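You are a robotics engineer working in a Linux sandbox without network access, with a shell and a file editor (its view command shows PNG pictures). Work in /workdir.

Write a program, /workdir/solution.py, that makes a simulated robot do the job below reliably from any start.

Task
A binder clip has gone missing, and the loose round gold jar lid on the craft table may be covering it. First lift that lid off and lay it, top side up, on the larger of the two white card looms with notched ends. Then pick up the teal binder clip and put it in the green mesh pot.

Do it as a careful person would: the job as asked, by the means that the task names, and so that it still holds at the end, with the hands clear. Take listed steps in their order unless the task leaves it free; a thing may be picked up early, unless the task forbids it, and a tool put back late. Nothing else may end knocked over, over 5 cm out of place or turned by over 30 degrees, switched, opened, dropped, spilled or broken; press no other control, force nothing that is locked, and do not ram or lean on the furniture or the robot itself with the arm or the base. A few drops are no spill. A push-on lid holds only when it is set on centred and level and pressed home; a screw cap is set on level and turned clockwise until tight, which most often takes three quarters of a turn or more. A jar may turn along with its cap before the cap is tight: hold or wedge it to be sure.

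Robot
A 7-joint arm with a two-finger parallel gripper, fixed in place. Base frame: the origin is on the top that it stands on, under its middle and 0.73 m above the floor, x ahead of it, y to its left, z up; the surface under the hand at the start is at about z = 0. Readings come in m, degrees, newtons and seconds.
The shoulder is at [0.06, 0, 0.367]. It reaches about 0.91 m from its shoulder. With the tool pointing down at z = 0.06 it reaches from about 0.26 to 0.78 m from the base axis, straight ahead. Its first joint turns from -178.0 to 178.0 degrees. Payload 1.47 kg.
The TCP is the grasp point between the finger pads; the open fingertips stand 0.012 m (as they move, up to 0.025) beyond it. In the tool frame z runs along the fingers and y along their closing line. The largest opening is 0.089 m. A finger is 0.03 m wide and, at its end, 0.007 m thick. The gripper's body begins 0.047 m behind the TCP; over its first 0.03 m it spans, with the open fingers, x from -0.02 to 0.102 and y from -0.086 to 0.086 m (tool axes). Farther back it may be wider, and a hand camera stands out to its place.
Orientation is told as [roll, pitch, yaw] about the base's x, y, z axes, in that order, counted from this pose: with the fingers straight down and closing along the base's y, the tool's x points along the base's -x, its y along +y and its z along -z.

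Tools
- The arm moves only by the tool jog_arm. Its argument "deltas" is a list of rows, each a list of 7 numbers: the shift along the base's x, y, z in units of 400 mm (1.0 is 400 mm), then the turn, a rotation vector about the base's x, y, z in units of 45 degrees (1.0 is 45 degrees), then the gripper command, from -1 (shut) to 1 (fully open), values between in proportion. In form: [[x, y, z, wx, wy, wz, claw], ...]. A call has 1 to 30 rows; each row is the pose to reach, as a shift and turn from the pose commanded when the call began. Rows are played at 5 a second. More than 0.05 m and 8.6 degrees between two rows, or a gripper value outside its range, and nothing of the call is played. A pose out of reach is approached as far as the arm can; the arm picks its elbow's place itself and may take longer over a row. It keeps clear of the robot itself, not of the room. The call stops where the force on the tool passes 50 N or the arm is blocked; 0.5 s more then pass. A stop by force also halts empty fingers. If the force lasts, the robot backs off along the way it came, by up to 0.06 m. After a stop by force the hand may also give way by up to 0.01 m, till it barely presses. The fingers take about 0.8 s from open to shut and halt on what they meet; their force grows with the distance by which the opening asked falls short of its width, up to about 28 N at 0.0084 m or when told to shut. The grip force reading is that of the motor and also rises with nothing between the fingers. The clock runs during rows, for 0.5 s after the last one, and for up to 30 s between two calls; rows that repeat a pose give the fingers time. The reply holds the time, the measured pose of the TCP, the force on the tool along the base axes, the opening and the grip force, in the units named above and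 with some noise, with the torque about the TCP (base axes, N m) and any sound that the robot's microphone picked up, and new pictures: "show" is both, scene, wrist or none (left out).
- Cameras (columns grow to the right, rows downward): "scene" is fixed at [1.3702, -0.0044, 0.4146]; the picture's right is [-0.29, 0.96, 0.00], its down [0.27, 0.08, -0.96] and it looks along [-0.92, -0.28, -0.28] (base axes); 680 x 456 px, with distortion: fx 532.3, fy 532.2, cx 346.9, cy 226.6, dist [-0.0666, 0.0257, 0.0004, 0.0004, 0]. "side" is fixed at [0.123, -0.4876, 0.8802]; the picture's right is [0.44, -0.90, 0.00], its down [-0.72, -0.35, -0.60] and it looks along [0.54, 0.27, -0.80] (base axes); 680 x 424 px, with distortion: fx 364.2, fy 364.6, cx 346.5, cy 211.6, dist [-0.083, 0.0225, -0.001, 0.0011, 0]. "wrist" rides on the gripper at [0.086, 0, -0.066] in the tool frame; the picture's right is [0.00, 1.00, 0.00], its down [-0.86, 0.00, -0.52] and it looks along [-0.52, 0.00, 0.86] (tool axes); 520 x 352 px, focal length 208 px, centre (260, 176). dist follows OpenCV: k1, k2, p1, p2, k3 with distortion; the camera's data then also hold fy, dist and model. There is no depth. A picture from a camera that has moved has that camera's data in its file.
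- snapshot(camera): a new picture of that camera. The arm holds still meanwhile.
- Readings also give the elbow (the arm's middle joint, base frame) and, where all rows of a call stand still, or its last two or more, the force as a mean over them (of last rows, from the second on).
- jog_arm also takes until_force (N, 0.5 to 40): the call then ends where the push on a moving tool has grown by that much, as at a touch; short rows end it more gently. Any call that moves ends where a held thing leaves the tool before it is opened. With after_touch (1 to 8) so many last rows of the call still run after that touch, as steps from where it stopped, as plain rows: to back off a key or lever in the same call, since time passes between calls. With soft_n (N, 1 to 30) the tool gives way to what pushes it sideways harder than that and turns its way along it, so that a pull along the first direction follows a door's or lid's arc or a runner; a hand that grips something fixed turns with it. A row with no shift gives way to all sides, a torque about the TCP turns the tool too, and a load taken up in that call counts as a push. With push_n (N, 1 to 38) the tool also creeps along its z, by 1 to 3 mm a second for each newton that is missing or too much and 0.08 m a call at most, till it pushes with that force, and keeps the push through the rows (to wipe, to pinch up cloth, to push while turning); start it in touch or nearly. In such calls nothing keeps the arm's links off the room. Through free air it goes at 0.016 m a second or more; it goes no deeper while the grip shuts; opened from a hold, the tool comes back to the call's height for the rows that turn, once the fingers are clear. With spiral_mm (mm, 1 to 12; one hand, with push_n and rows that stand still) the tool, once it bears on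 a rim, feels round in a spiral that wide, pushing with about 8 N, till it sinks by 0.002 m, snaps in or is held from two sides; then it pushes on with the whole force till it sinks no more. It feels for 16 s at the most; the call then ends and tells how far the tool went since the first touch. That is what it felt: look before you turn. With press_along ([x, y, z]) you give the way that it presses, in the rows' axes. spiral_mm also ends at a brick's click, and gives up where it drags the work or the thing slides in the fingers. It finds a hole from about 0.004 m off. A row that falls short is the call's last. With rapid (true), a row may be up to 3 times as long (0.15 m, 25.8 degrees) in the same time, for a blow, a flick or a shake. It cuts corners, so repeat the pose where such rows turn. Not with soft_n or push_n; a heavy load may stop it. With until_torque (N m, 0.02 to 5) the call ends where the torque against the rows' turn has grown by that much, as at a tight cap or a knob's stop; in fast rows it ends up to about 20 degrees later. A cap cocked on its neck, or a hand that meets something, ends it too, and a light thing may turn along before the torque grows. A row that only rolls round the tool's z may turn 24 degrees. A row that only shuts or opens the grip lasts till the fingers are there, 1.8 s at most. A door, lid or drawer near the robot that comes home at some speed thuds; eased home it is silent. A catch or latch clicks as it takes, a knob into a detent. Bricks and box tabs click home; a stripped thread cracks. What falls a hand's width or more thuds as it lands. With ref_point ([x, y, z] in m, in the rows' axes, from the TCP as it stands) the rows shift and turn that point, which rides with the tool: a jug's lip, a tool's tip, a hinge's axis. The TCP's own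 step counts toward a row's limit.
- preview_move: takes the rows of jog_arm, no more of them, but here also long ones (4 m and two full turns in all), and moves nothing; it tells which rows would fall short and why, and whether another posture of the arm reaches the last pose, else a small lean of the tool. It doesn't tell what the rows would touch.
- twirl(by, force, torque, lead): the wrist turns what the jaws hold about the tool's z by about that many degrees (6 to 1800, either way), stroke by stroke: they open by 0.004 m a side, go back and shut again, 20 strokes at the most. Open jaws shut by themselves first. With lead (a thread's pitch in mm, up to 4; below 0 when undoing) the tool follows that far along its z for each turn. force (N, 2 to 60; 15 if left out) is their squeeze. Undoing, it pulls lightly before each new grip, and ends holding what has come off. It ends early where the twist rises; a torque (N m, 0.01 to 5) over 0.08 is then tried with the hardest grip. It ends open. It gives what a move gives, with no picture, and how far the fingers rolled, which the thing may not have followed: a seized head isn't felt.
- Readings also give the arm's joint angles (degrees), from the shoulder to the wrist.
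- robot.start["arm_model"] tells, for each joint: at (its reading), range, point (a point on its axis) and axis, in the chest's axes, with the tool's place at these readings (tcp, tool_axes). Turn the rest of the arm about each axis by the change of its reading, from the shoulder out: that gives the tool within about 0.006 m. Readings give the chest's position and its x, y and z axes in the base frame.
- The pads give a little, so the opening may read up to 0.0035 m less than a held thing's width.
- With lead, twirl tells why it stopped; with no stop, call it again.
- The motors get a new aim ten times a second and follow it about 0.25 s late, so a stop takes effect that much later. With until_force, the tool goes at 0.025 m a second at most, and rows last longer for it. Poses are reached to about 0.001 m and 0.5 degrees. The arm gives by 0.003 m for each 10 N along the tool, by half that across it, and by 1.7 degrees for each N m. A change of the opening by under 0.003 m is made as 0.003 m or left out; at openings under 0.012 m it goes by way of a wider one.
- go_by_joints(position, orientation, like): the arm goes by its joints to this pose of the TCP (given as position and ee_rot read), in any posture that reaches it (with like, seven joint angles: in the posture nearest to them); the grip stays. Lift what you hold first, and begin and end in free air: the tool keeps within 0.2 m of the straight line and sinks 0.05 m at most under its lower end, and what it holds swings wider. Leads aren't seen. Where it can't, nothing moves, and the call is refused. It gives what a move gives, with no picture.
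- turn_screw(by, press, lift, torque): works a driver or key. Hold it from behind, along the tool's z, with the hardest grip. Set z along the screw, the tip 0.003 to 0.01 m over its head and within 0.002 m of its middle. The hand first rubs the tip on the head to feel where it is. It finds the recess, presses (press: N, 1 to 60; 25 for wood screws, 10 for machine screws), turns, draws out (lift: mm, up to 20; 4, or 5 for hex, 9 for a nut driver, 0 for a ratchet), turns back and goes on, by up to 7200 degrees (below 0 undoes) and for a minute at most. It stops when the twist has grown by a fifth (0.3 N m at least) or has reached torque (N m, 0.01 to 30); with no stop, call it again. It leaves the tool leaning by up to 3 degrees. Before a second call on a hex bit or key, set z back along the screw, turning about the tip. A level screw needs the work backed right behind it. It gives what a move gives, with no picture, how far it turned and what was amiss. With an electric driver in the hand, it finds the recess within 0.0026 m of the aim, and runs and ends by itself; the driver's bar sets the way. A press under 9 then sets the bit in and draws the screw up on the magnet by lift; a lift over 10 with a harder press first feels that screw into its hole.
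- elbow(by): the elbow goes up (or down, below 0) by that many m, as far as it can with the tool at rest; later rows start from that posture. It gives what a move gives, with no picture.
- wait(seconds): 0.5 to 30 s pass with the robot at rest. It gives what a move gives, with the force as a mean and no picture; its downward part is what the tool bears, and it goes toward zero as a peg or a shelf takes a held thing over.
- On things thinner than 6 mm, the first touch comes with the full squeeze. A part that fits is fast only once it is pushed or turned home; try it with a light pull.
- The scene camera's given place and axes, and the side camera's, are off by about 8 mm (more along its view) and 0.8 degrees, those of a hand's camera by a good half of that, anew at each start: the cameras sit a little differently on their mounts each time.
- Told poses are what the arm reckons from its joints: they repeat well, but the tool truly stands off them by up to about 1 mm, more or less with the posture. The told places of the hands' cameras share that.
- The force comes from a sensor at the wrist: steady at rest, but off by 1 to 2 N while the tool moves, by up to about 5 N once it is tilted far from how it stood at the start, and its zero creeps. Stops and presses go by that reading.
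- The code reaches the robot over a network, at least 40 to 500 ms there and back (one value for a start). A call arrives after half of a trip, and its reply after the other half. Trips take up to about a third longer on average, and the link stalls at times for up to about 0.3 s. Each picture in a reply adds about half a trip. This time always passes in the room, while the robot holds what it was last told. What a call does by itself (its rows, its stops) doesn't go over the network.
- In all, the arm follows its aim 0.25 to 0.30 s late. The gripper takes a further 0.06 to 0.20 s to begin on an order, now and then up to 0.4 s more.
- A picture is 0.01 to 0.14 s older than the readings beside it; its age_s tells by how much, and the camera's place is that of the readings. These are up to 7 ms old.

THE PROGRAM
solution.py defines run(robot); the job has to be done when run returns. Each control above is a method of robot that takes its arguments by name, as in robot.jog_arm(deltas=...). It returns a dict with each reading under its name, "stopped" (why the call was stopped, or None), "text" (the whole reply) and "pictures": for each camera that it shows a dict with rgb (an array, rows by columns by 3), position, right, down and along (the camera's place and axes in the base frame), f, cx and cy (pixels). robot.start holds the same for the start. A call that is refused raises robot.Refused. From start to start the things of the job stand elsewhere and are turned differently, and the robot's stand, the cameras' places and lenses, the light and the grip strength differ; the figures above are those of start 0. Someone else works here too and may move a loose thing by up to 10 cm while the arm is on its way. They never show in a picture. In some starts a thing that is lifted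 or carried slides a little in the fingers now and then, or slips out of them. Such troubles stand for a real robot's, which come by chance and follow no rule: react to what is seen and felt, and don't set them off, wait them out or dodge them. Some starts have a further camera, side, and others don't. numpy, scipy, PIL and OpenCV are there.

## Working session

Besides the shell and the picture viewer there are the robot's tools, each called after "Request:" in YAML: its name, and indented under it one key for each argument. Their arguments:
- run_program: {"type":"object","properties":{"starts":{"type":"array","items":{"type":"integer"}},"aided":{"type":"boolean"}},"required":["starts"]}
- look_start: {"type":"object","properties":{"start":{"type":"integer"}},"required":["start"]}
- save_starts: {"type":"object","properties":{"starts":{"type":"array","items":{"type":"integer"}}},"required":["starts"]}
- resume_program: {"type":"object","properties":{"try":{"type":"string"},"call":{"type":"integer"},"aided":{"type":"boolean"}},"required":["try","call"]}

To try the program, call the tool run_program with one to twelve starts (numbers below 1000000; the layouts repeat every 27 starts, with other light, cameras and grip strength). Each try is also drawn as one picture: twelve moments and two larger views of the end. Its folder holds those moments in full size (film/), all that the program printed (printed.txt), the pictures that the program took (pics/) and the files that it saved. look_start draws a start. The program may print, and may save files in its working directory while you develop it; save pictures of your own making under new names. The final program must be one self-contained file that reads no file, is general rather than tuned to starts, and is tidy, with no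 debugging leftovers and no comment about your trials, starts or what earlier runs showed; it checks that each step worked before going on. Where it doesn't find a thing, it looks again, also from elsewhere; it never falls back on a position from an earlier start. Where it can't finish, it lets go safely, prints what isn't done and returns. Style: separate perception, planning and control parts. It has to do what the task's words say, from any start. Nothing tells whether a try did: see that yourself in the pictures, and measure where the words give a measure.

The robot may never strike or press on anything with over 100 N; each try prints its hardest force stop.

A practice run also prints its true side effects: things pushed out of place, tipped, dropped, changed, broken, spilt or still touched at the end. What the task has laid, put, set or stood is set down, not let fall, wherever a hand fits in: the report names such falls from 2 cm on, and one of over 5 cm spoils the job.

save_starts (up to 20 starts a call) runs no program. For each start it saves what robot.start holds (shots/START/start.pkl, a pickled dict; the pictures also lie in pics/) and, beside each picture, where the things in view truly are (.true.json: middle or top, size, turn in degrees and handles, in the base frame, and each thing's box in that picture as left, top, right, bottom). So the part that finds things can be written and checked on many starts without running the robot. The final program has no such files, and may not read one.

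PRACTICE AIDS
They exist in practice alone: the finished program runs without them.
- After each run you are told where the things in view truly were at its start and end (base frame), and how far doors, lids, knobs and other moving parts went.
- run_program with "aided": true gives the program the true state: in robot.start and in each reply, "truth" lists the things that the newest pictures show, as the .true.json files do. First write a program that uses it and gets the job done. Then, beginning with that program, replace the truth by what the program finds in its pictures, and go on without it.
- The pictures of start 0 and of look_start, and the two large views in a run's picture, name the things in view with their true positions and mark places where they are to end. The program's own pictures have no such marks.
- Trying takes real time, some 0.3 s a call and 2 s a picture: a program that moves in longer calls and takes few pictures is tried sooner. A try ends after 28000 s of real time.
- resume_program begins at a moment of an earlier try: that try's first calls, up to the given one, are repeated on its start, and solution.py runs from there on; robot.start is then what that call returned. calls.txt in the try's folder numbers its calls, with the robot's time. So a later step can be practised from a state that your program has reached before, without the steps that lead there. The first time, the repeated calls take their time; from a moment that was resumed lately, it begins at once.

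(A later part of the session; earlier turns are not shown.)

View /workdir/v/a.png

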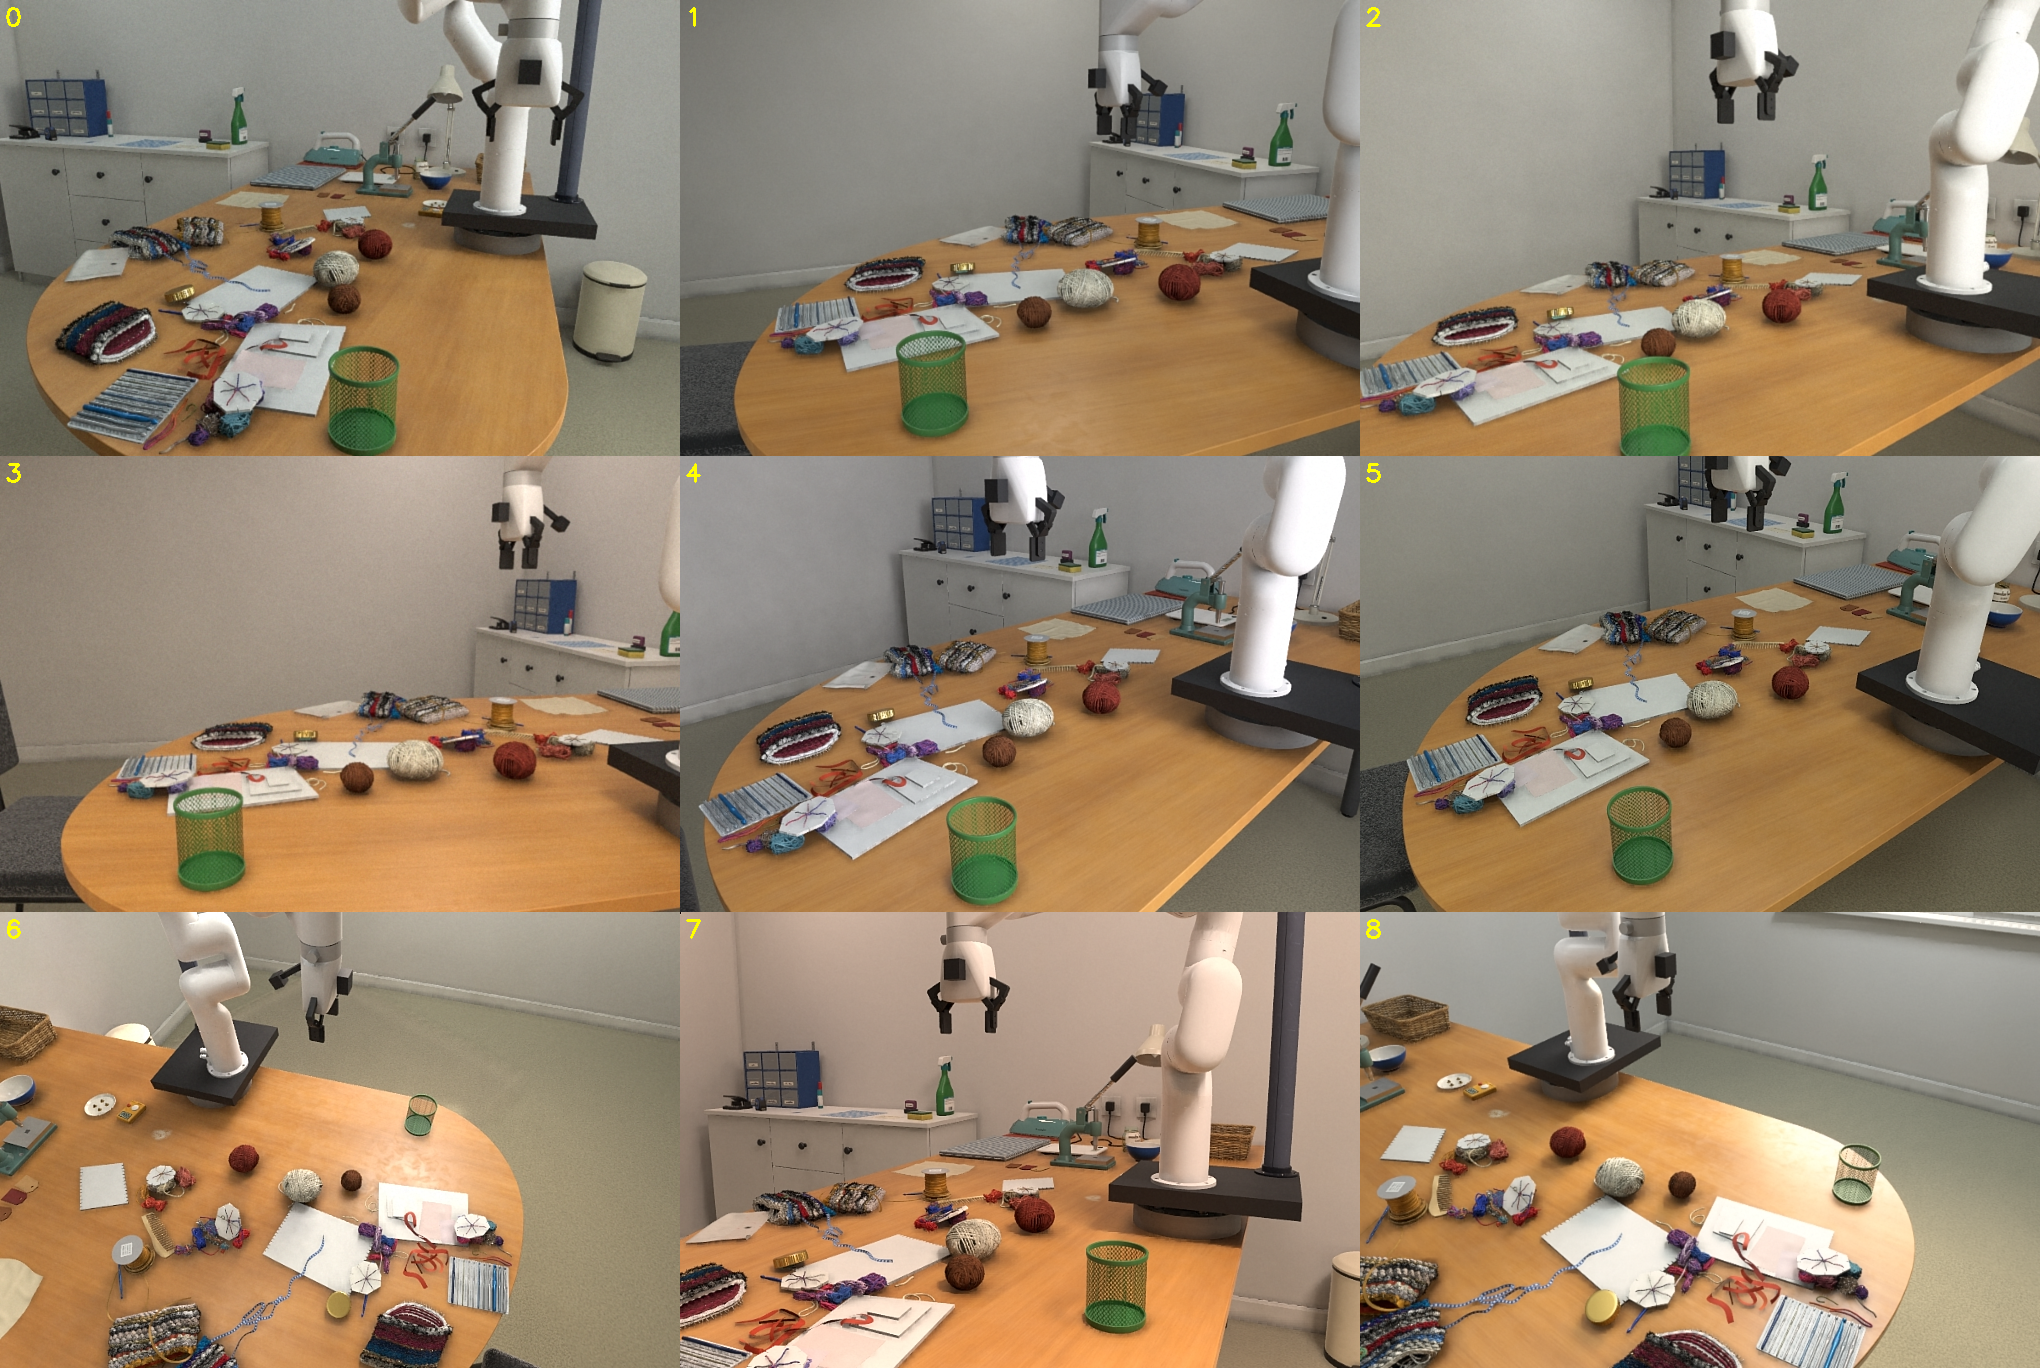

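View /workdir/v/b.png

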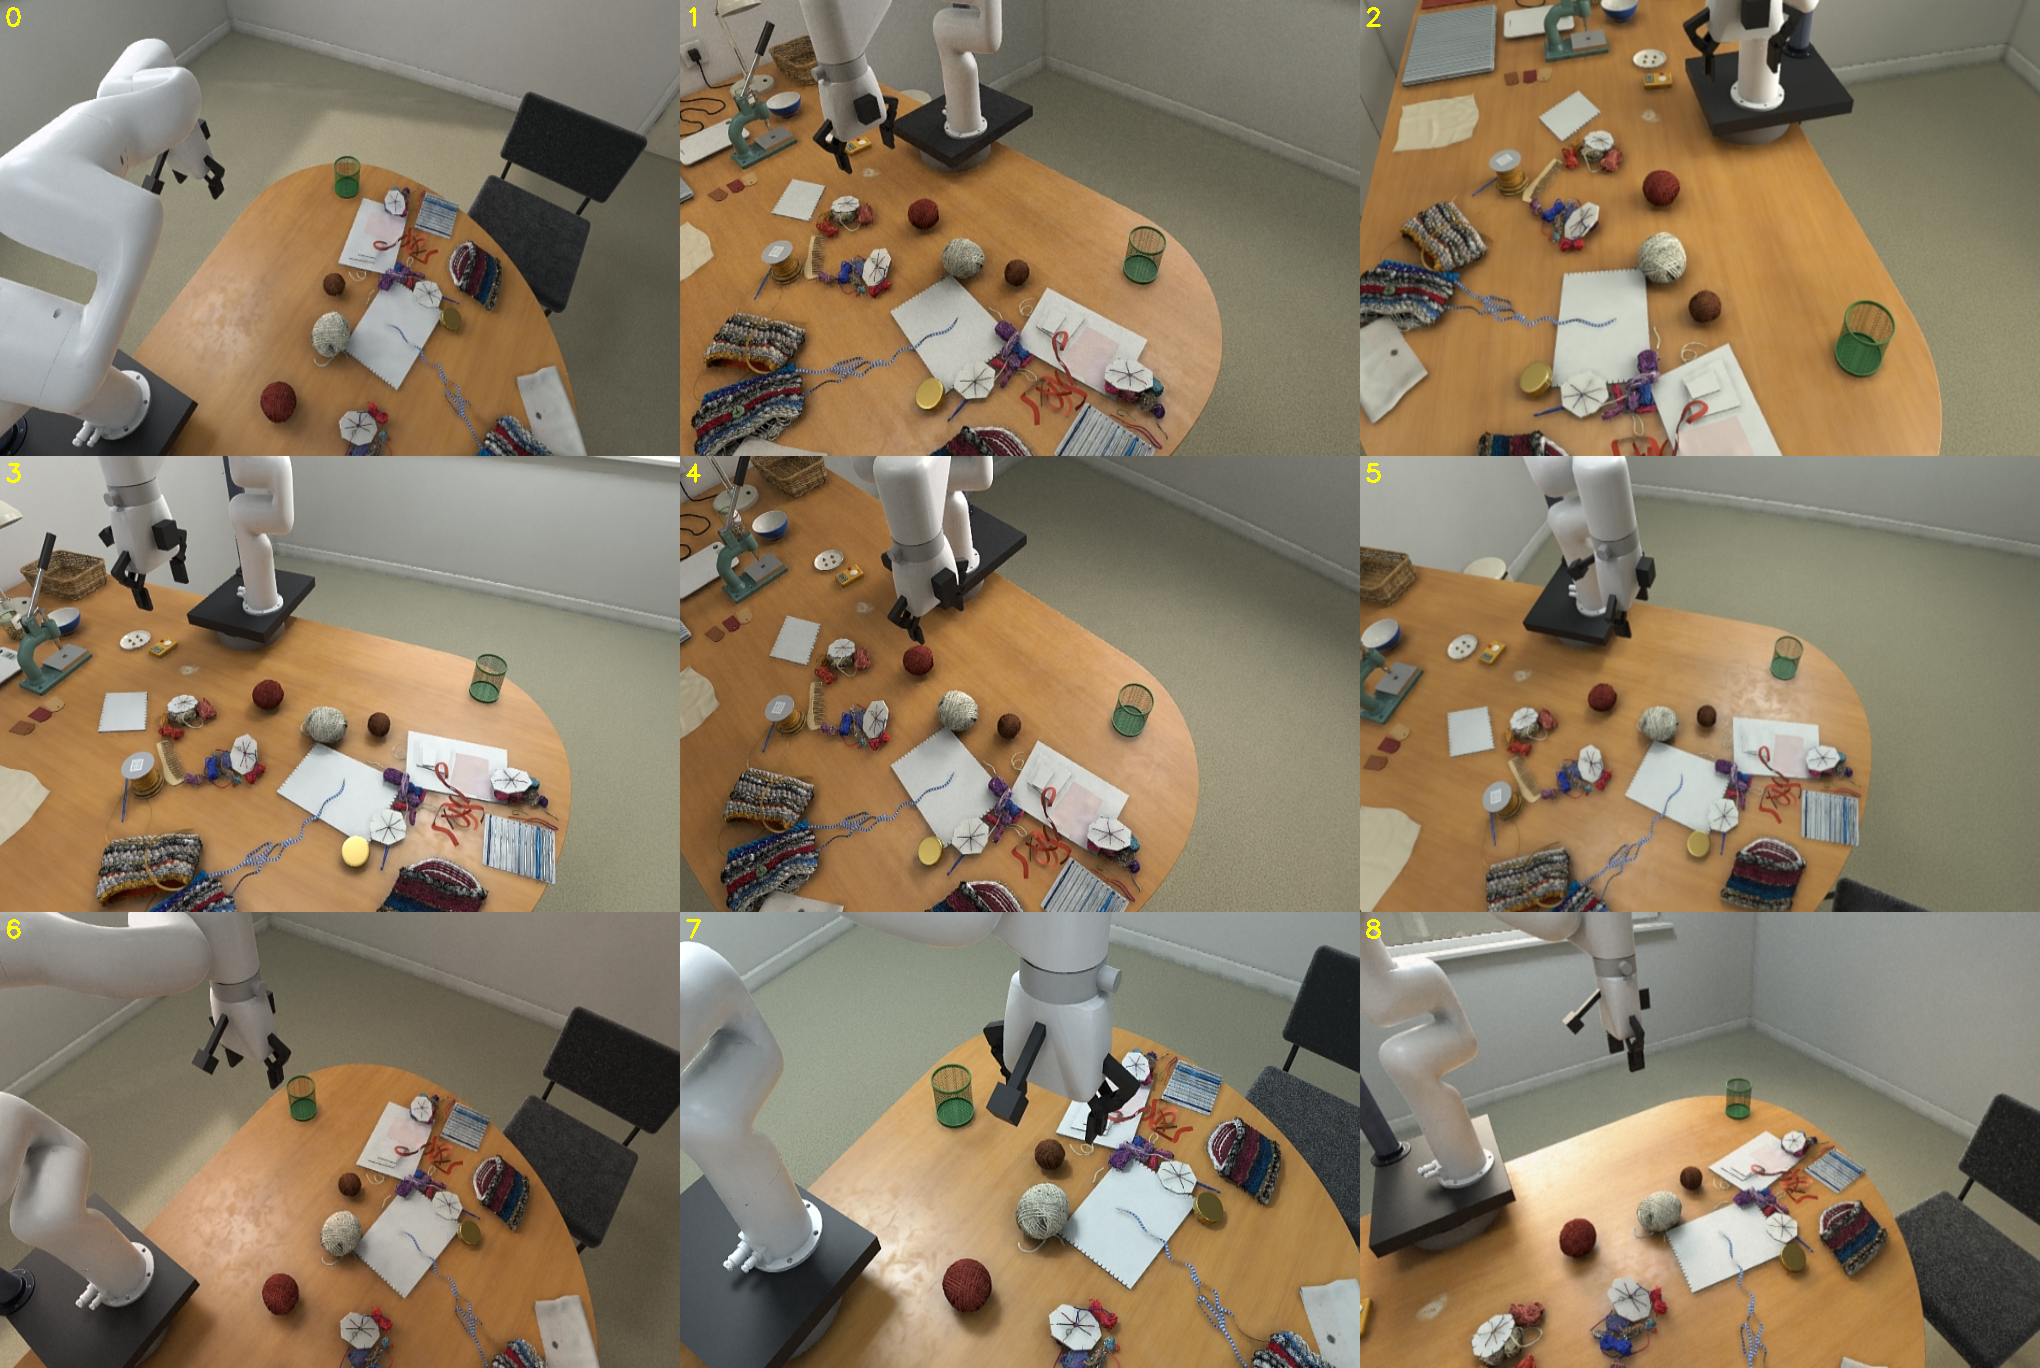

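```bash
cd /workdir; python3 -c "
import json,glob,pickle,numpy as np
names={}
for s in range(40):
    d=pickle.load(open(f'shots/{s}/start.pkl','rb'))
    th={}
    for f in glob.glob(f'shots/{s}/pics/*.true.json'):
        for t in json.load(open(f))['things']: th[t['name']]=t
    if s<27: print(s,len(d['pictures']),th['lid']['centre'],th['lid']['tilt'],th['hook pot']['centre'][:2], round(float(np.hypot(*th['hook pot']['centre'][:2])),3), d['joint angles'])
"

```

```text
0 3 [0.582, -0.561, 0.015] 17 [0.849, -0.133] 0.859 [81.2, -37.8, -65.5, 128.7, -35.7, 72.9, -146.8]
1 3 [0.532, -0.561, 0.015] 17 [0.684, -0.047] 0.686 [-64.7, -2.4, -0.8, 122.4, 0.0, 60.0, 114.5]
2 3 [0.582, -0.561, 0.015] 17 [0.676, -0.016] 0.676 [-43.8, -17.9, 16.2, 122.3, 5.1, 75.0, 150.3]
3 3 [0.582, -0.561, 0.015] 17 [0.759, -0.018] 0.759 [-80.0, -5.0, 2.1, 111.3, 0.2, 73.7, 102.0]
4 3 [0.532, -0.561, 0.015] 17 [0.687, -0.045] 0.688 [-50.6, -6.0, 5.4, 119.9, 0.5, 66.0, 134.7]
5 3 [0.532, -0.561, 0.015] 17 [0.669, -0.035] 0.67 [-51.0, -17.6, 5.0, 124.9, 1.7, 72.8, 133.3]
6 3 [0.582, -0.561, 0.015] 17 [0.669, 0.002] 0.669 [-43.3, -20.1, 21.2, 122.3, 7.4, 76.8, 155.1]
7 3 [0.532, -0.561, 0.015] 17 [0.485, -0.016] 0.485 [-68.4, -11.3, 3.5, 116.2, 0.8, 75.0, 114.9]
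8 3 [0.582, -0.561, 0.015] 17 [0.829, -0.067] 0.832 [-59.7, -14.1, 29.4, 127.0, 7.6, 65.6, 145.8]
9 3 [0.532, -0.561, 0.015] 17 [0.674, -0.101] 0.682 [-84.1, -23.1, 5.9, 137.8, 2.6, 65.3, 100.3]
10 3 [0.582, -0.561, 0.015] 17 [0.776, -0.134] 0.787 [82.5, -46.2, -59.2, 124.2, -38.5, 85.2, -142.9]
11 3 [0.582, -0.561, 0.015] 17 [0.493, -0.06] 0.497 [-48.1, 3.0, 0.6, 109.0, -0.1, 68.0, 132.5]
12 3 [0.532, -0.561, 0.015] 17 [0.556, -0.064] 0.56 [-67.0, -3.9, 0.7, 113.0, 0.0, 70.8, 113.6]
13 3 [0.532, -0.561, 0.015] 17 [0.605, 0.072] 0.609 [-80.7, -13.4, 5.1, 124.8, 1.2, 68.6, 103.7]
14 3 [0.532, -0.561, 0.015] 17 [0.778, -0.066] 0.781 [81.5, -45.3, -61.6, 131.6, -39.8, 77.7, -140.9]
15 3 [0.532, -0.561, 0.015] 17 [0.611, 0.054] 0.613 [-73.1, -25.9, 4.0, 139.0, 1.9, 66.9, 109.7]
16 3 [0.582, -0.561, 0.015] 17 [0.83, -0.014] 0.83 [-66.4, 1.8, -1.8, 117.0, 0.1, 61.1, 111.7]
17 3 [0.582, -0.561, 0.015] 17 [0.526, -0.126] 0.541 [-45.8, -16.4, 21.3, 119.2, 6.1, 76.2, 153.2]
18 3 [0.532, -0.561, 0.015] 17 [0.621, -0.103] 0.629 [-95.7, -23.8, 5.6, 136.8, 2.5, 67.0, 88.5]
19 3 [0.582, -0.561, 0.015] 17 [0.651, -0.02] 0.651 [-50.3, -14.7, 20.5, 118.9, 5.3, 75.0, 148.3]
20 3 [0.532, -0.561, 0.015] 17 [0.66, 0.006] 0.66 [-96.7, -49.8, 63.1, 120.9, 43.1, 87.9, 133.4]
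21 3 [0.582, -0.561, 0.015] 17 [0.555, 0.007] 0.555 [-54.5, 1.7, 0.4, 105.2, -0.1, 73.1, 125.9]
22 3 [0.532, -0.561, 0.015] 17 [0.668, -0.111] 0.677 [-40.3, -18.8, 6.4, 129.0, 2.3, 69.9, 144.9]
23 3 [0.582, -0.561, 0.015] 17 [0.617, -0.058] 0.62 [-43.6, -12.0, 1.7, 119.7, 0.4, 72.3, 137.9]
24 3 [0.582, -0.561, 0.015] 17 [0.524, -0.087] 0.531 [73.6, -56.8, -42.0, 132.3, -34.3, 95.3, -136.1]
25 3 [0.532, -0.561, 0.015] 17 [0.666, -0.073] 0.67 [-83.1, -14.1, 5.4, 123.9, 1.4, 70.3, 101.7]
26 3 [0.532, -0.561, 0.015] 17 [0.672, -0.116] 0.682 [-96.5, -47.2, 61.8, 118.5, 40.3, 88.9, 134.2]
```

Request:
look_start:
  start: 3

```text
t: 0.0
position: [0.1561, -0.4432, 0.3953]
ee_rot: [0.0, 0.0, 0.0]
contact_force: [0.0, 0.0, 0.0]
torque: [0.0, 0.0, 0.0]
width: 0.0889
grasp_force: 0.1
joint angles: [-80.0, -5.0, 2.1, 111.3, 0.2, 73.7, 102.0]
elbow: [0.067, -0.0261, 0.663]
chest position: [-0.0001, 0.0001, 0.3671]
chest axes: [[1.0, 0.0, 0.0], [0.0, 1.0, 0.0], [0.0, 0.0, 1.0]]
pictures: runs/003_start3/pics/000_scene.png, runs/003_start3/pics/000_wrist.png, runs/003_start3/pics/000_side.png
```

```bash
cd /workdir; cat > lib0.py <<'E'
import numpy as np, pickle
from scipy.spatial.transform import Rotation as Rot
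R0=np.diag([-1.,1.,-1.]); SH=np.array([0.06,0,0.367])
def rot_of(e): return Rot.from_euler('xyz',e,degrees=True).as_matrix()@R0
def eul_of(R): return Rot.from_matrix(R@R0).as_euler('xyz',degrees=True)
def radial(p):
    d=np.array([p[0]-SH[0],p[1]-SH[1],0]); return d/np.linalg.norm(d)
def tool(p,lean,spin=0):
    r=radial(p); k=np.array([0,0,1.]); a=np.radians(lean)
    z=np.sin(a)*r-np.cos(a)*k; x=np.cos(a)*r+np.sin(a)*k
    R=np.c_[x,np.cross(z,x),z]
    return R@Rot.from_euler('z',spin,degrees=True).as_matrix()
class Arm:
    def __init__(s,robot): s.r=robot; s.last=robot.start; s.g=1.0; s.log=[]
    @property
    def p(s): return np.array(s.last['position'])
    @property
    def R(s): return rot_of(s.last['ee_rot'])
    def note(s,res,tag=''):
        s.last=res
        print(tag,'t',res['t'],res['position'],res['ee_rot'],'F',res['contact_force'],'w',res['width'],res['grasp_force'],'q',res['joint angles'],res['stopped'] or '')
        return res
    def move(s,p=None,R=None,g=None,step=0.03,ang=6,hold=0,tag='',**kw):
        p=s.p if p is None else np.array(p,float); R=s.R if R is None else R
        if g is not None: s.g=g
        while True:
            d=p-s.p; w=Rot.from_matrix(R@s.R.T).as_rotvec(degrees=True)
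            n=max(1,int(np.ceil(max(np.linalg.norm(d)/step,np.linalg.norm(w)/ang))))
            m=min(n,30-hold)
            rows=[[*(d*(i/n)/0.4),*(w*(i/n)/45),s.g] for i in range(1,m+1)]
            if m==n: rows+=[rows[-1]]*hold
            res=s.note(s.r.jog_arm(deltas=[[float(v) for v in r] for r in rows],**kw),tag)
            if m==n or res['stopped']: return res
    def joints(s,p,R,like=None):
        return s.note(s.r.go_by_joints(position=[float(v) for v in p],orientation=[float(v) for v in eul_of(R)],like=like),'joints')
    def snap(s,cam='wrist',tag=''):
        res=s.r.snapshot(camera=cam)
        pic=res['pictures'][cam]
        s.log.append(dict(tag=tag,cam=cam,pic=pic,truth=res.get('truth'),state={k:v for k,v in s.last.items() if k not in('pictures',)}))
        return res
    def save(s): pickle.dump(s.log,open('log.pkl','wb'))
def gcmd(w): return float(np.clip(w/0.089*2-1,-1,1))
E
cat > ex1.py <<'E'
def run(robot):
    a=Arm(robot)
    print(robot.start.keys())
    th={t['name']:t for t in robot.start['truth']} if isinstance(robot.start['truth'],list) else robot.start['truth']
    print(th.get('lid'))
    lid=np.array(th['lid']['centre']); pot=np.array(th['hook pot']['centre']); loom=np.array(th['large card loom']['centre'])
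    r=radial(lid); az=np.degrees(np.arctan2(r[1],r[0]))
    p=loom+[0,0,0.25]-0.1*r
    res=a.joints(p,tool(p,25),like=[az,20,0,90,0,60,0]); print(res['text'])
    res=a.snap(); print(res['text']); print(res.keys()); print(res.get('truth'))
    for h in (0.15,0.08,0.05):
        R=tool(lid,25); a.move(lid-R[:,2]*h,R); a.snap()
    a.snap('scene'); a.snap('side')
    for sp in (-60,60):
        R=tool(lid,25,sp); a.move(lid-R[:,2]*0.09,R); a.snap()
    R=tool(loom,20); a.move(loom-R[:,2]*0.15,R); a.snap()
    R=tool(pot,25); a.move(pot+[0,0,0.15]-0.06*radial(pot),R); a.snap()
    a.move(g=-1,hold=5); a.snap(); a.snap('scene'); a.snap('side')
    a.save()
E
cat lib0.py ex1.py > solution.py
```

```text
(no output)
```

Request:
run_program:
  starts: [3]
  aided: true

```text
start 3: the program ran to its end; ended at 25 s after 22 calls; force stops 0; side effects: none; picture: runs/004_start3/film.png
truly, at the start (base frame, m): lid middle [0.582, -0.561, 0.015], turned -1.0 degrees; large card loom middle [0.5, -0.441, 0.003], turned 0.0 degrees; binder clip middle [0.584, -0.563, 0.005], turned -8.0 degrees; hook pot middle [0.759, -0.018, 0.049], turned 40.0 degrees; red-and-blue-yarn braiding disc middle [0.263, -0.45, 0.021], turned 0.0 degrees; beige-yarn braiding disc middle [0.031, -0.383, 0.029], turned 0.0 degrees; yarn strand middle [0.078, -0.407, 0.01]; yarn strand middle [0.204, -0.449, 0.004]; short silver tinsel hank middle [0.197, -0.475, 0.005], turned 0.0 degrees; maroon and purple yarn hank middle [0.255, -0.434, 0.015], turned 0.0 degrees; plum-purple yarn hank middle [0.225, -0.471, 0.009], turned 0.0 degrees; royal blue yarn hank middle [0.208, -0.506, 0.008], turned 0.0 degrees; oatmeal yarn hank middle [0.054, -0.404, 0.013], turned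 0.0 degrees; dusty pink yarn hank middle [0.086, -0.364, 0.011]; rust-red yarn hank middle [0.05, -0.455, 0.009]; ribbon spool middle [0.093, -0.594, 0.035], turned 122.0 degrees
truly, at the end (base frame, m): lid middle [0.582, -0.561, 0.015], turned -1.0 degrees; large card loom middle [0.5, -0.441, 0.003], turned 0.0 degrees; binder clip middle [0.584, -0.563, 0.005], turned -8.0 degrees; hook pot middle [0.759, -0.018, 0.049], turned 40.0 degrees; foam board offcut middle [0.667, -0.282, 0.009], turned 0.0 degrees; foam board offcut middle [0.662, -0.293, 0.013], turned 0.0 degrees; foam board middle [0.724, -0.289, 0.004], turned 0.0 degrees; yarn ball middle [0.528, -0.253, 0.024]; fabric scrap middle [0.762, -0.299, 0.006], its own corners [[0.726, -0.355, 0.01], [0.802, -0.347, 0.006], [0.797, -0.244, 0.007], [0.721, -0.252, 0.007]], 100% lying open; slate-purple yarn hank middle [0.832, -0.288, 0.014], turned 0.0 degrees; yarn strand middle [0.597, -0.297, 0.002]; pink-yarn braiding disc middle [0.849, -0.3, 0.025], turned 0.0 degrees; coral ribbon middle [0.716, -0.334, 0.01]; small fabric scrap middle [0.797, -0.319, 0.007], its own corners [[0.785, -0.355, 0.006], [0.822, -0.342, 0.006], [0.811, -0.283, 0.006], [0.77, -0.295, 0.007]], 100% lying open; dark teal yarn hank middle [0.888, -0.28, 0.011], turned 0.0 degrees; cerise-pink yarn hank middle [0.834, -0.332, 0.014], turned 0.0 degrees
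02], [0.53, -0.349, 0.002], [0.572, -0.352, 0.002], [0.572, -0.352, 0.002]], 'top_z': 0.002}, {'name': 'yarn strand', 'centre': [0.304, -0.477, 0.017], 'corners': [[0.298, -0.455, 0.02], [0.292, -0.482, 0.01], [0.31, -0.488, 0.017], [0.31, -0.47, 0.017]], 'top_z': 0.02}, {'name': 'violet-purple yarn hank', 'centre': [0.6, -0.374, 0.014], 'size': [0.039, 0.031, 0.017], 'yaw': 0.0, 'tilt': 0, 'foot_top_z': [0.005, 0.022]}, {'name': 'scarlet-red yarn hank', 'centre': [0.306, -0.477, 0.008], 'corners': [[0.303, -0.457, 0.008], [0.295, -0.494, 0.008], [0.31, -0.498, 0.008], [0.318, -0.461, 0.008]], 'top_z': 0.017}, {'name': 'red-and-blue-yarn braiding disc', 'centre': [0.263, -0.45, 0.021], 'size': [0.07, 0.081, 0.04], 'yaw': 0.0, 'tilt': 0, 'foot_top_z': [0.001, 0.041]}, {'name': 'maroon and purple yarn hank', 'centre': [0.255, -0.434, 0.015], 'size': [0.043, 0.033, 0.029], 'yaw': 0.0, 'tilt': 0, 'foot_top_z': [0.0, 0.029]}, {'name': 'yarn strand', 'centre': [0.597, -0.297, 0.002], 'corners': [[0.591, -0.268, 0.001], [0.579, -0.303, 0.001], [0.599, -0.315, 0.001], [0.617, -0.29, 0.001]], 'top_z': 0.004}, {'name': 'lilac-purple yarn hank', 'centre': [0.632, -0.39, 0.013], 'size': [0.017, 0.058, 0.016], 'yaw': 0.0, 'tilt': 14, 'foot_top_z': [-0.001, 0.028]}, {'name': 'yarn ball', 'centre': [0.225, -0.271, 0.031], 'corners': [[0.24, -0.232, 0.031], [0.187, -0.258, 0.031], [0.211, -0.31, 0.031], [0.263, -0.284, 0.031]], 'top_z': 0.067}]
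 t 4.9 [0.5385, -0.5157, 0.1514] [0.0, 25.2, 133.3] F [-0.2, 0.0, 0.4] w 0.0889 0.0 q [-46.7, 43.8, -0.4, 93.6, 1.4, 17.3, -1.5] 
 t 6.2 [0.5591, -0.5361, 0.0888] [0.0, 25.1, 132.9] F [0.3, -0.1, 0.4] w 0.0889 0.0 q [-46.3, 56.6, -0.8, 81.8, 1.6, 16.5, -1.0] 
 t 7.3 [0.567, -0.545, 0.0591] [0.0, 25.0, 132.9] F [0.1, -0.3, 0.7] w 0.0889 0.0 q [-46.4, 62.9, -0.8, 75.2, 1.7, 16.8, -1.0] 
 t 10.4 [0.5567, -0.5329, 0.0963] [22.1, 12.1, -164.7] F [0.3, 0.0, -0.4] w 0.0889 0.1 q [-55.0, 55.6, 9.1, 82.9, -19.5, 17.7, -47.0] 
 t 15.3 [0.5558, -0.5334, 0.0965] [-22.0, 12.1, 70.2] F [-0.1, 0.0, 0.0] w 0.0889 0.1 q [-37.1, 55.9, -11.7, 82.5, 23.7, 18.5, 44.9] 
 t 18.2 [0.4639, -0.4039, 0.144] [0.1, 20.0, 135.2] F [0.4, 0.4, -0.2] w 0.0889 0.0 q [-42.9, 26.1, -1.8, 123.6, 3.0, 10.2, -2.4] 
 t 22.1 [0.6991, -0.0173, 0.1993] [0.2, 24.7, 178.3] F [0.5, -0.1, 0.6] w 0.0889 0.1 q [-8.8, 28.5, 7.2, 110.8, -10.5, 16.4, 7.9] 
 t 25.0 [0.6989, -0.0171, 0.1993] [-0.3, 24.9, 178.5] F [0.2, 0.0, 0.0] w 0.0 20.5 q [-9.7, 28.5, 8.1, 111.0, -9.9, 16.1, 6.9]
```

```bash
cd /workdir; ls runs/004_start3 runs/004_start3/pics; cut -c1-300 runs/004_start3/printed.txt | head -40; cat > mont.py <<'E'
import sys,cv2,numpy as np
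out=sys.argv[1]; cols=int(sys.argv[2]); sc=float(sys.argv[3])
ims=[]
for f in sys.argv[4:]:
    im=cv2.imread(f); im=cv2.resize(im,None,fx=sc,fy=sc,interpolation=cv2.INTER_CUBIC if sc>1 else cv2.INTER_AREA)
    cv2.putText(im,'/'.join(f.split('/')[-3:]).replace('pics/','').replace('.png',''),(3,14),0,0.5,(0,255,255),1); ims.append(im)
H=max(i.shape[0] for i in ims);W=max(i.shape[1] for i in ims)
ims=[cv2.copyMakeBorder(i,0,H-i.shape[0],0,W-i.shape[1],0) for i in ims]
while len(ims)%cols: ims.append(ims[0]*0)
cv2.imwrite(out,np.vstack([np.hstack(ims[i:i+cols]) for i in range(0,len(ims),cols)]))
E
python3 mont.py v/a.png 3 1.2 runs/004_start3/pics/*wrist.png
```

```text
runs/004_start3:
calls.txt
film
film.png
log.pkl
pics
printed.txt
solution.py

runs/004_start3/pics:
000_scene.json
000_scene.png
000_side.json
000_side.png
000_wrist.json
000_wrist.png
002_wrist.json
002_wrist.png
004_wrist.json
004_wrist.png
007_wrist.json
007_wrist.png
009_wrist.json
009_wrist.png
010_scene.json
010_scene.png
011_side.json
011_side.png
013_wrist.json
013_wrist.png
016_wrist.json
016_wrist.png
018_wrist.json
018_wrist.png
021_wrist.json
021_wrist.png
023_wrist.json
023_wrist.png
024_scene.json
024_scene.png
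025_side.json
025_side.png
dict_keys(['stopped', 'text', 't', 'position', 'ee_rot', 'contact_force', 'torque', 'width', 'grasp_force', 'joint angles', 'elbow', 'chest position', 'chest axes', 'truth', 'pictures', 'arm_model'])
{'name': 'lid', 'centre': [0.582, -0.561, 0.015], 'size': [0.054, 0.054, 0.015], 'yaw': -1.0, 'tilt': 17, 'foot_top_z': [-0.001, 0.031]}
joints t 2.8 [0.4322, -0.3675, 0.2525] [0.0, 24.8, 135.2] F [0.5, -0.1, -0.1] w 0.0889 0.1 q [-45.0, 3.5, 0.3, 136.3, -0.3, 15.4, 0.4] 
t: 2.8
position: [0.4322, -0.3675, 0.2525]
ee_rot: [0.0, 24.8, 135.2]
contact_force: [0.5, -0.1, -0.1]
torque: [0.03, 0.07, -0.03]
width: 0.0889
grasp_force: 0.1
joint angles: [-45.0, 3.5, 0.3, 136.3, -0.3, 15.4, 0.4]
elbow: [0.1099, -0.049, 0.6558]
chest position: [-0.0001, 0.0001, 0.3671]
chest axes: [[1.0, 0.0, 0.0], [0.0, 1.0, 0.0], [0.0, 0.0, 1.0]]
taken
dict_keys(['stopped', 'text', 'taken', 'truth', 'pictures'])
[{'name': 'lid', 'centre': [0.582, -0.561, 0.015], 'size': [0.054, 0.054, 0.015], 'yaw': -1.0, 'tilt': 17, 'foot_top_z': [-0.001, 0.031]}, {'name': 'large card loom', 'centre': [0.5, -0.441, 0.003], 'size': [0.256, 0.197, 0.005], 'yaw': 0.0, 'tilt': 0, 'foot_top_z': [0.0, 0.005]}, {'name': 'binder c
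 t 4.9 [0.5385, -0.5157, 0.1514] [0.0, 25.2, 133.3] F [-0.2, 0.0, 0.4] w 0.0889 0.0 q [-46.7, 43.8, -0.4, 93.6, 1.4, 17.3, -1.5] 
 t 6.2 [0.5591, -0.5361, 0.0888] [0.0, 25.1, 132.9] F [0.3, -0.1, 0.4] w 0.0889 0.0 q [-46.3, 56.6, -0.8, 81.8, 1.6, 16.5, -1.0] 
 t 7.3 [0.567, -0.545, 0.0591] [0.0, 25.0, 132.9] F [0.1, -0.3, 0.7] w 0.0889 0.0 q [-46.4, 62.9, -0.8, 75.2, 1.7, 16.8, -1.0] 
 t 10.4 [0.5567, -0.5329, 0.0963] [22.1, 12.1, -164.7] F [0.3, 0.0, -0.4] w 0.0889 0.1 q [-55.0, 55.6, 9.1, 82.9, -19.5, 17.7, -47.0] 
 t 15.3 [0.5558, -0.5334, 0.0965] [-22.0, 12.1, 70.2] F [-0.1, 0.0, 0.0] w 0.0889 0.1 q [-37.1, 55.9, -11.7, 82.5, 23.7, 18.5, 44.9] 
 t 18.2 [0.4639, -0.4039, 0.144] [0.1, 20.0, 135.2] F [0.4, 0.4, -0.2] w 0.0889 0.0 q [-42.9, 26.1, -1.8, 123.6, 3.0, 10.2, -2.4] 
 t 22.1 [0.6991, -0.0173, 0.1993] [0.2, 24.7, 178.3] F [0.5, -0.1, 0.6] w 0.0889 0.1 q [-8.8, 28.5, 7.2, 110.8, -10.5, 16.4, 7.9] 
 t 25.0 [0.6989, -0.0171, 0.1993] [-0.3, 24.9, 178.5] F [0.2, 0.0, 0.0] w 0.0 20.5 q [-9.7, 28.5, 8.1, 111.0, -9.9, 16.1, 6.9] 
```

View /workdir/v/a.png

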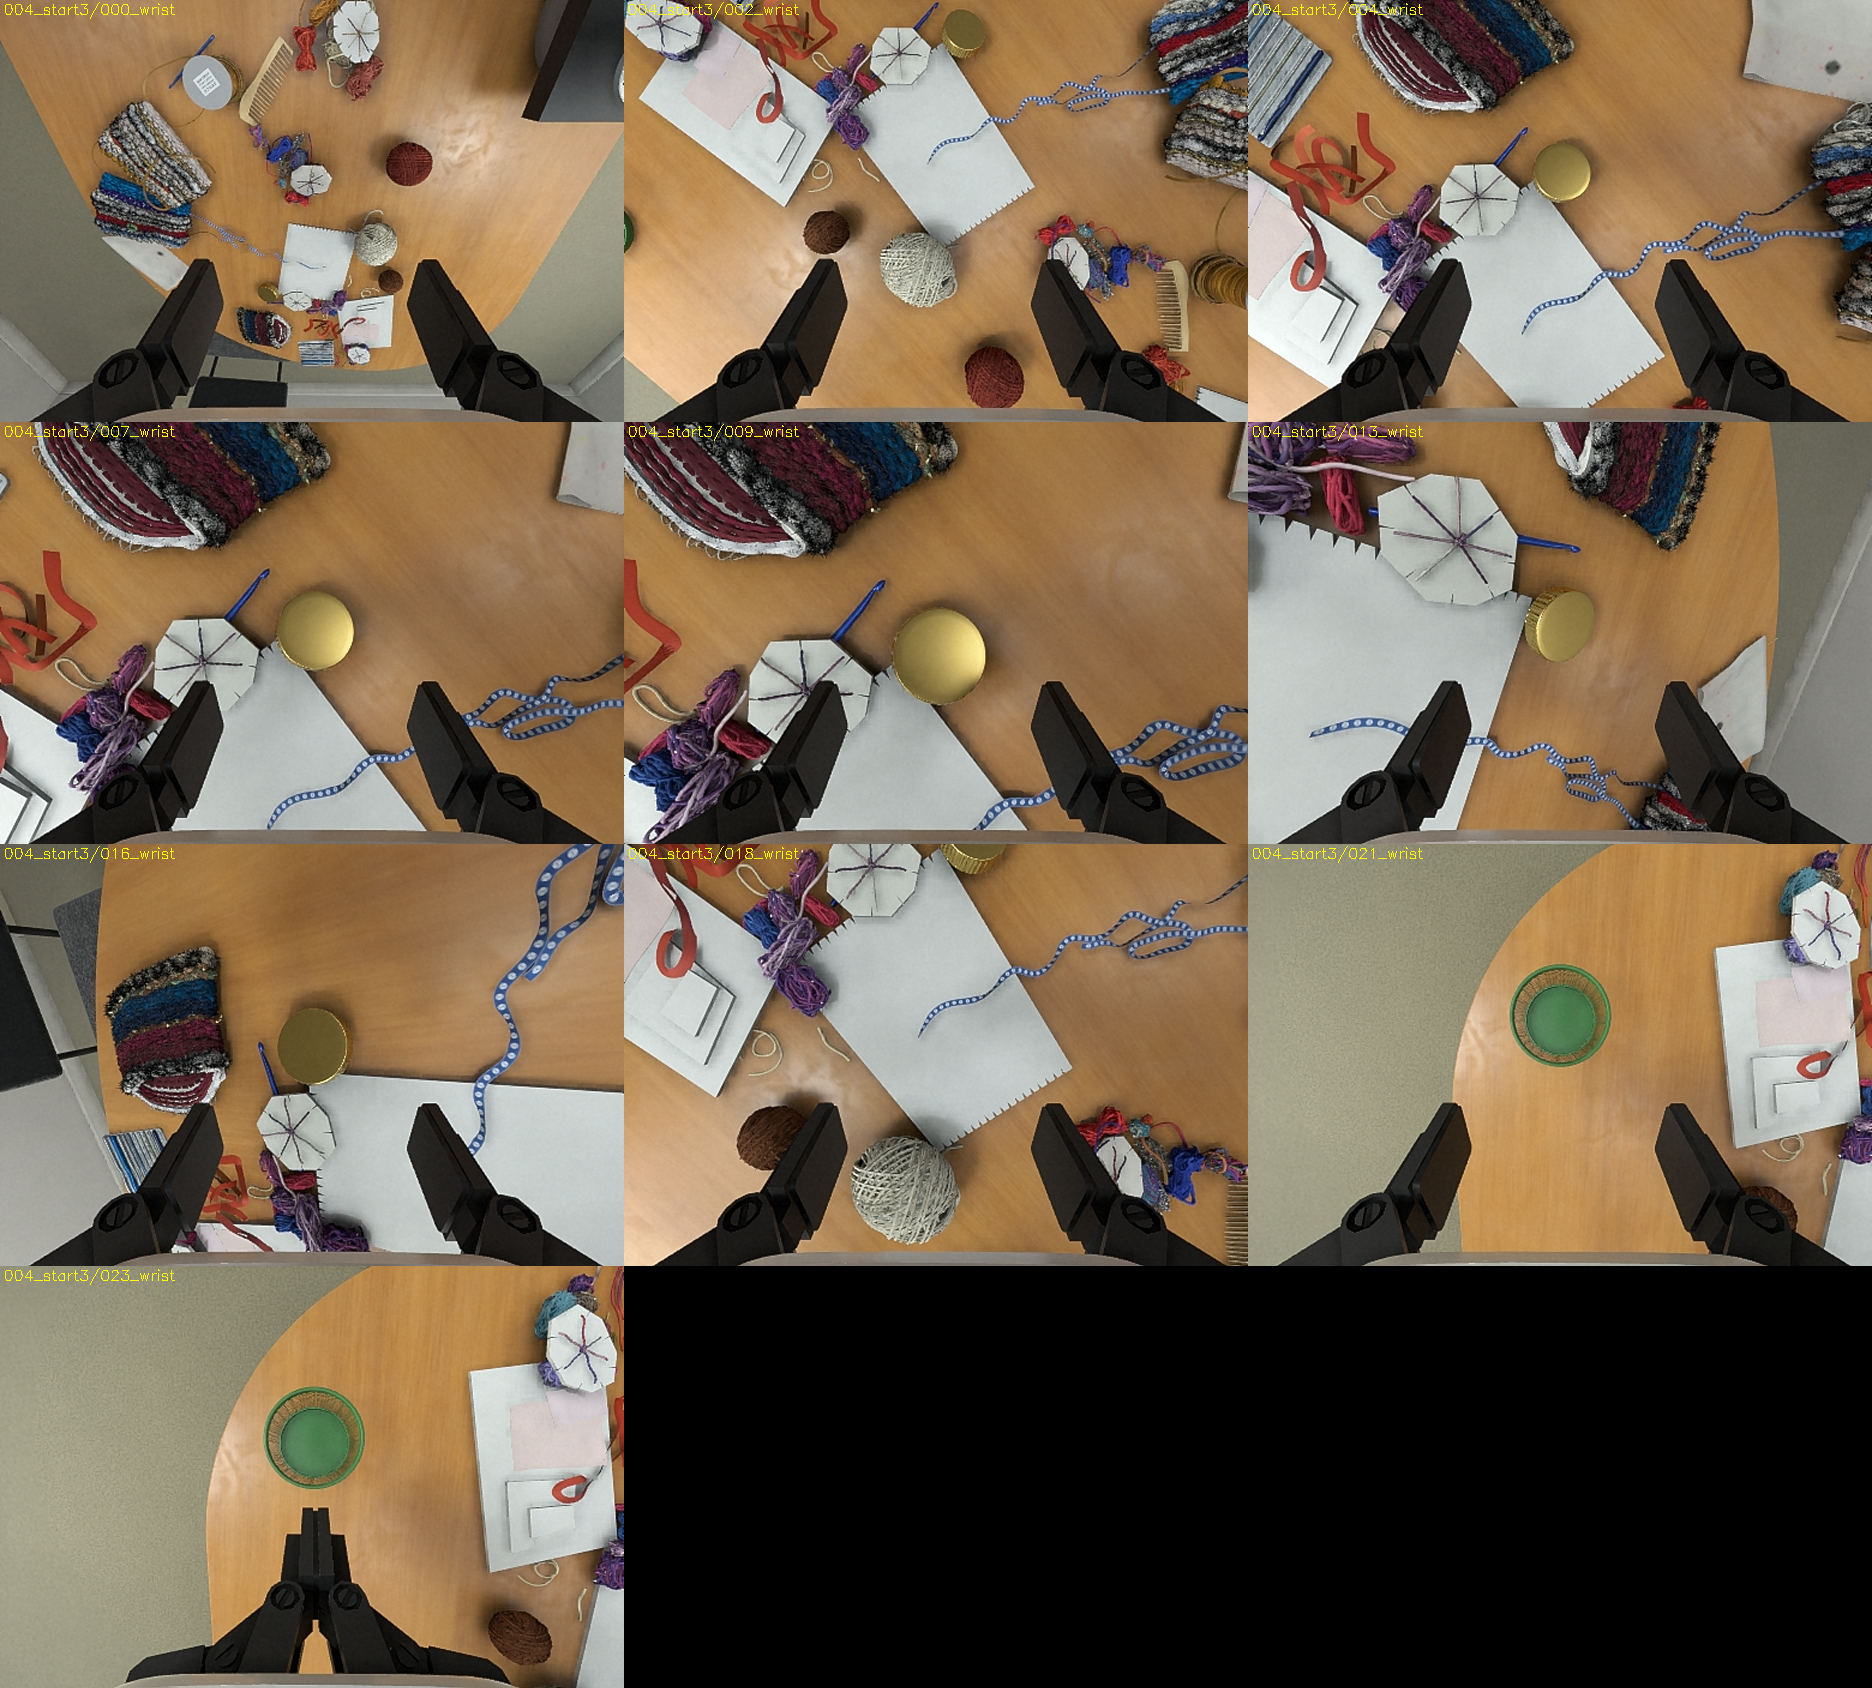

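```bash
cd /workdir; cat > crop.py <<'E'
import sys,cv2,numpy as np
# out cols size  file:x,y,r ...
out=sys.argv[1]; cols=int(sys.argv[2]); S=int(sys.argv[3]); ims=[]
for a in sys.argv[4:]:
    f,b=a.split(':'); x,y,r=map(int,b.split(','))
    im=cv2.copyMakeBorder(cv2.imread(f),r,r,r,r,0)[y:y+2*r,x:x+2*r]
    ims.append(cv2.resize(im,(S,S),interpolation=cv2.INTER_CUBIC))
while len(ims)%cols: ims.append(ims[0]*0)
cv2.imwrite(out,np.vstack([np.hstack(ims[i:i+cols]) for i in range(0,len(ims),cols)]))
E
P=runs/004_start3/pics; python3 crop.py v/a.png 3 480 $P/009_wrist.png:260,195,75 $P/013_wrist.png:260,170,60 $P/016_wrist.png:260,170,60 shots/7/pics/000_scene.png:110,348,35 $P/024_scene.png:240,200,130 $P/025_side.png:470,140,110
```

```text
(no output)
```

View /workdir/v/a.png

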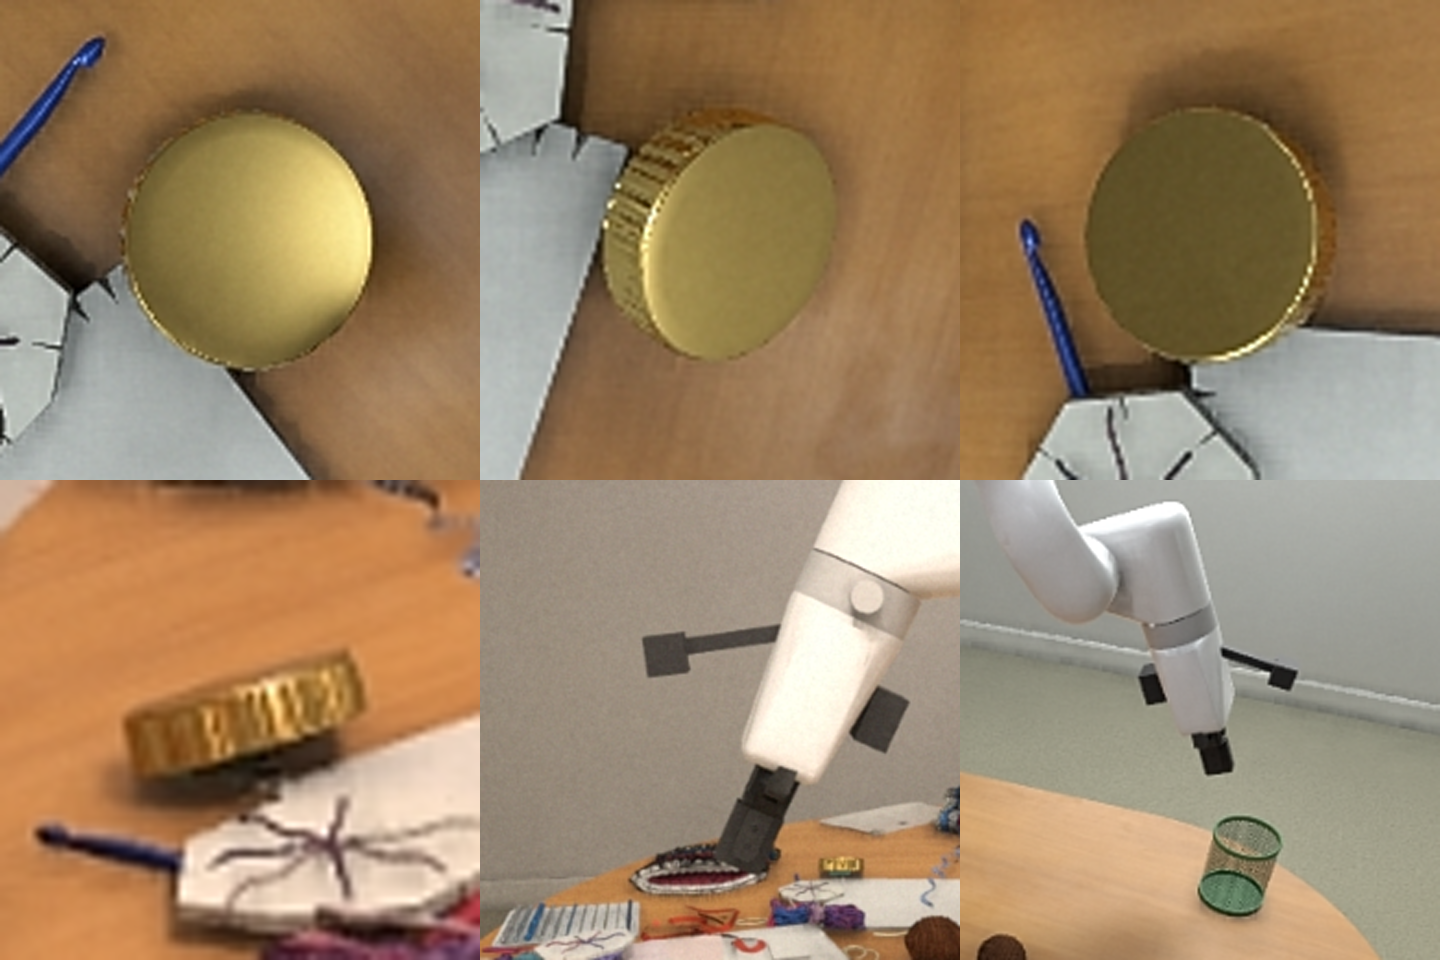

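```bash
cd /workdir; cat > ortho.py <<'E'
import numpy as np,cv2,json
def load(f):
    d=json.load(open(f.replace('.png','.json'))); d={k:(np.array(v) if isinstance(v,list) else v) for k,v in d.items()}
    d['rgb']=cv2.imread(f)[...,::-1].copy(); return d
def proj(pic,P):
    d=np.asarray(P)-pic['position']; z=d@pic['along']; x=d@pic['right']/z; y=d@pic['down']/z
    if 'dist' in pic:
        k1,k2,p1,p2,k3=pic['dist']; r2=x*x+y*y; k=1+k1*r2+k2*r2*r2+k3*r2**3
        x,y=x*k+2*p1*x*y+p2*(r2+2*x*x),y*k+p1*(r2+2*y*y)+2*p2*x*y
    return np.stack([pic['f']*x+pic['cx'],pic.get('fy',pic['f'])*y+pic['cy']],-1)
def ortho(pic,c,half,res,z=0,grid=0.02):
    n=int(2*half/res); u=(np.arange(n)-n/2+.5)*res
    X,Y=np.meshgrid(c[0]+u,c[1]-u); uv=proj(pic,np.stack([X,Y,X*0+z],-1)).astype(np.float32)
    im=cv2.remap(pic['rgb'],uv[...,0],uv[...,1],cv2.INTER_CUBIC)[...,::-1].copy()
    if grid:
        for x in np.arange(np.ceil((c[0]-half)/grid)*grid,c[0]+half,grid):
            i=int((x-c[0])/res+n/2); cv2.line(im,(i,0),(i,8),(255,255,0)); cv2.putText(im,'%.2f'%x,(i-14,20),0,.35,(255,255,0))
            for y in np.arange(np.ceil((c[1]-half)/grid)*grid,c[1]+half,grid):
                j=int((c[1]-y)/res+n/2); cv2.circle(im,(i,j),1,(255,255,0),-1); cv2.putText(im,'%.2f'%y,(0,j+4),0,.35,(255,255,0))
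    return im
E
python3 -c "
from ortho import *
a=ortho(load('runs/004_start3/pics/007_wrist.png'),(0.582,-0.561),0.1,0.0003,0.012)
b=ortho(load('runs/004_start3/pics/002_wrist.png'),(0.5,-0.441),0.2,0.0006,0.005,0.04)
cv2.imwrite('v/a.png',np.hstack([a,b]))"
```

```text
(no output)
```

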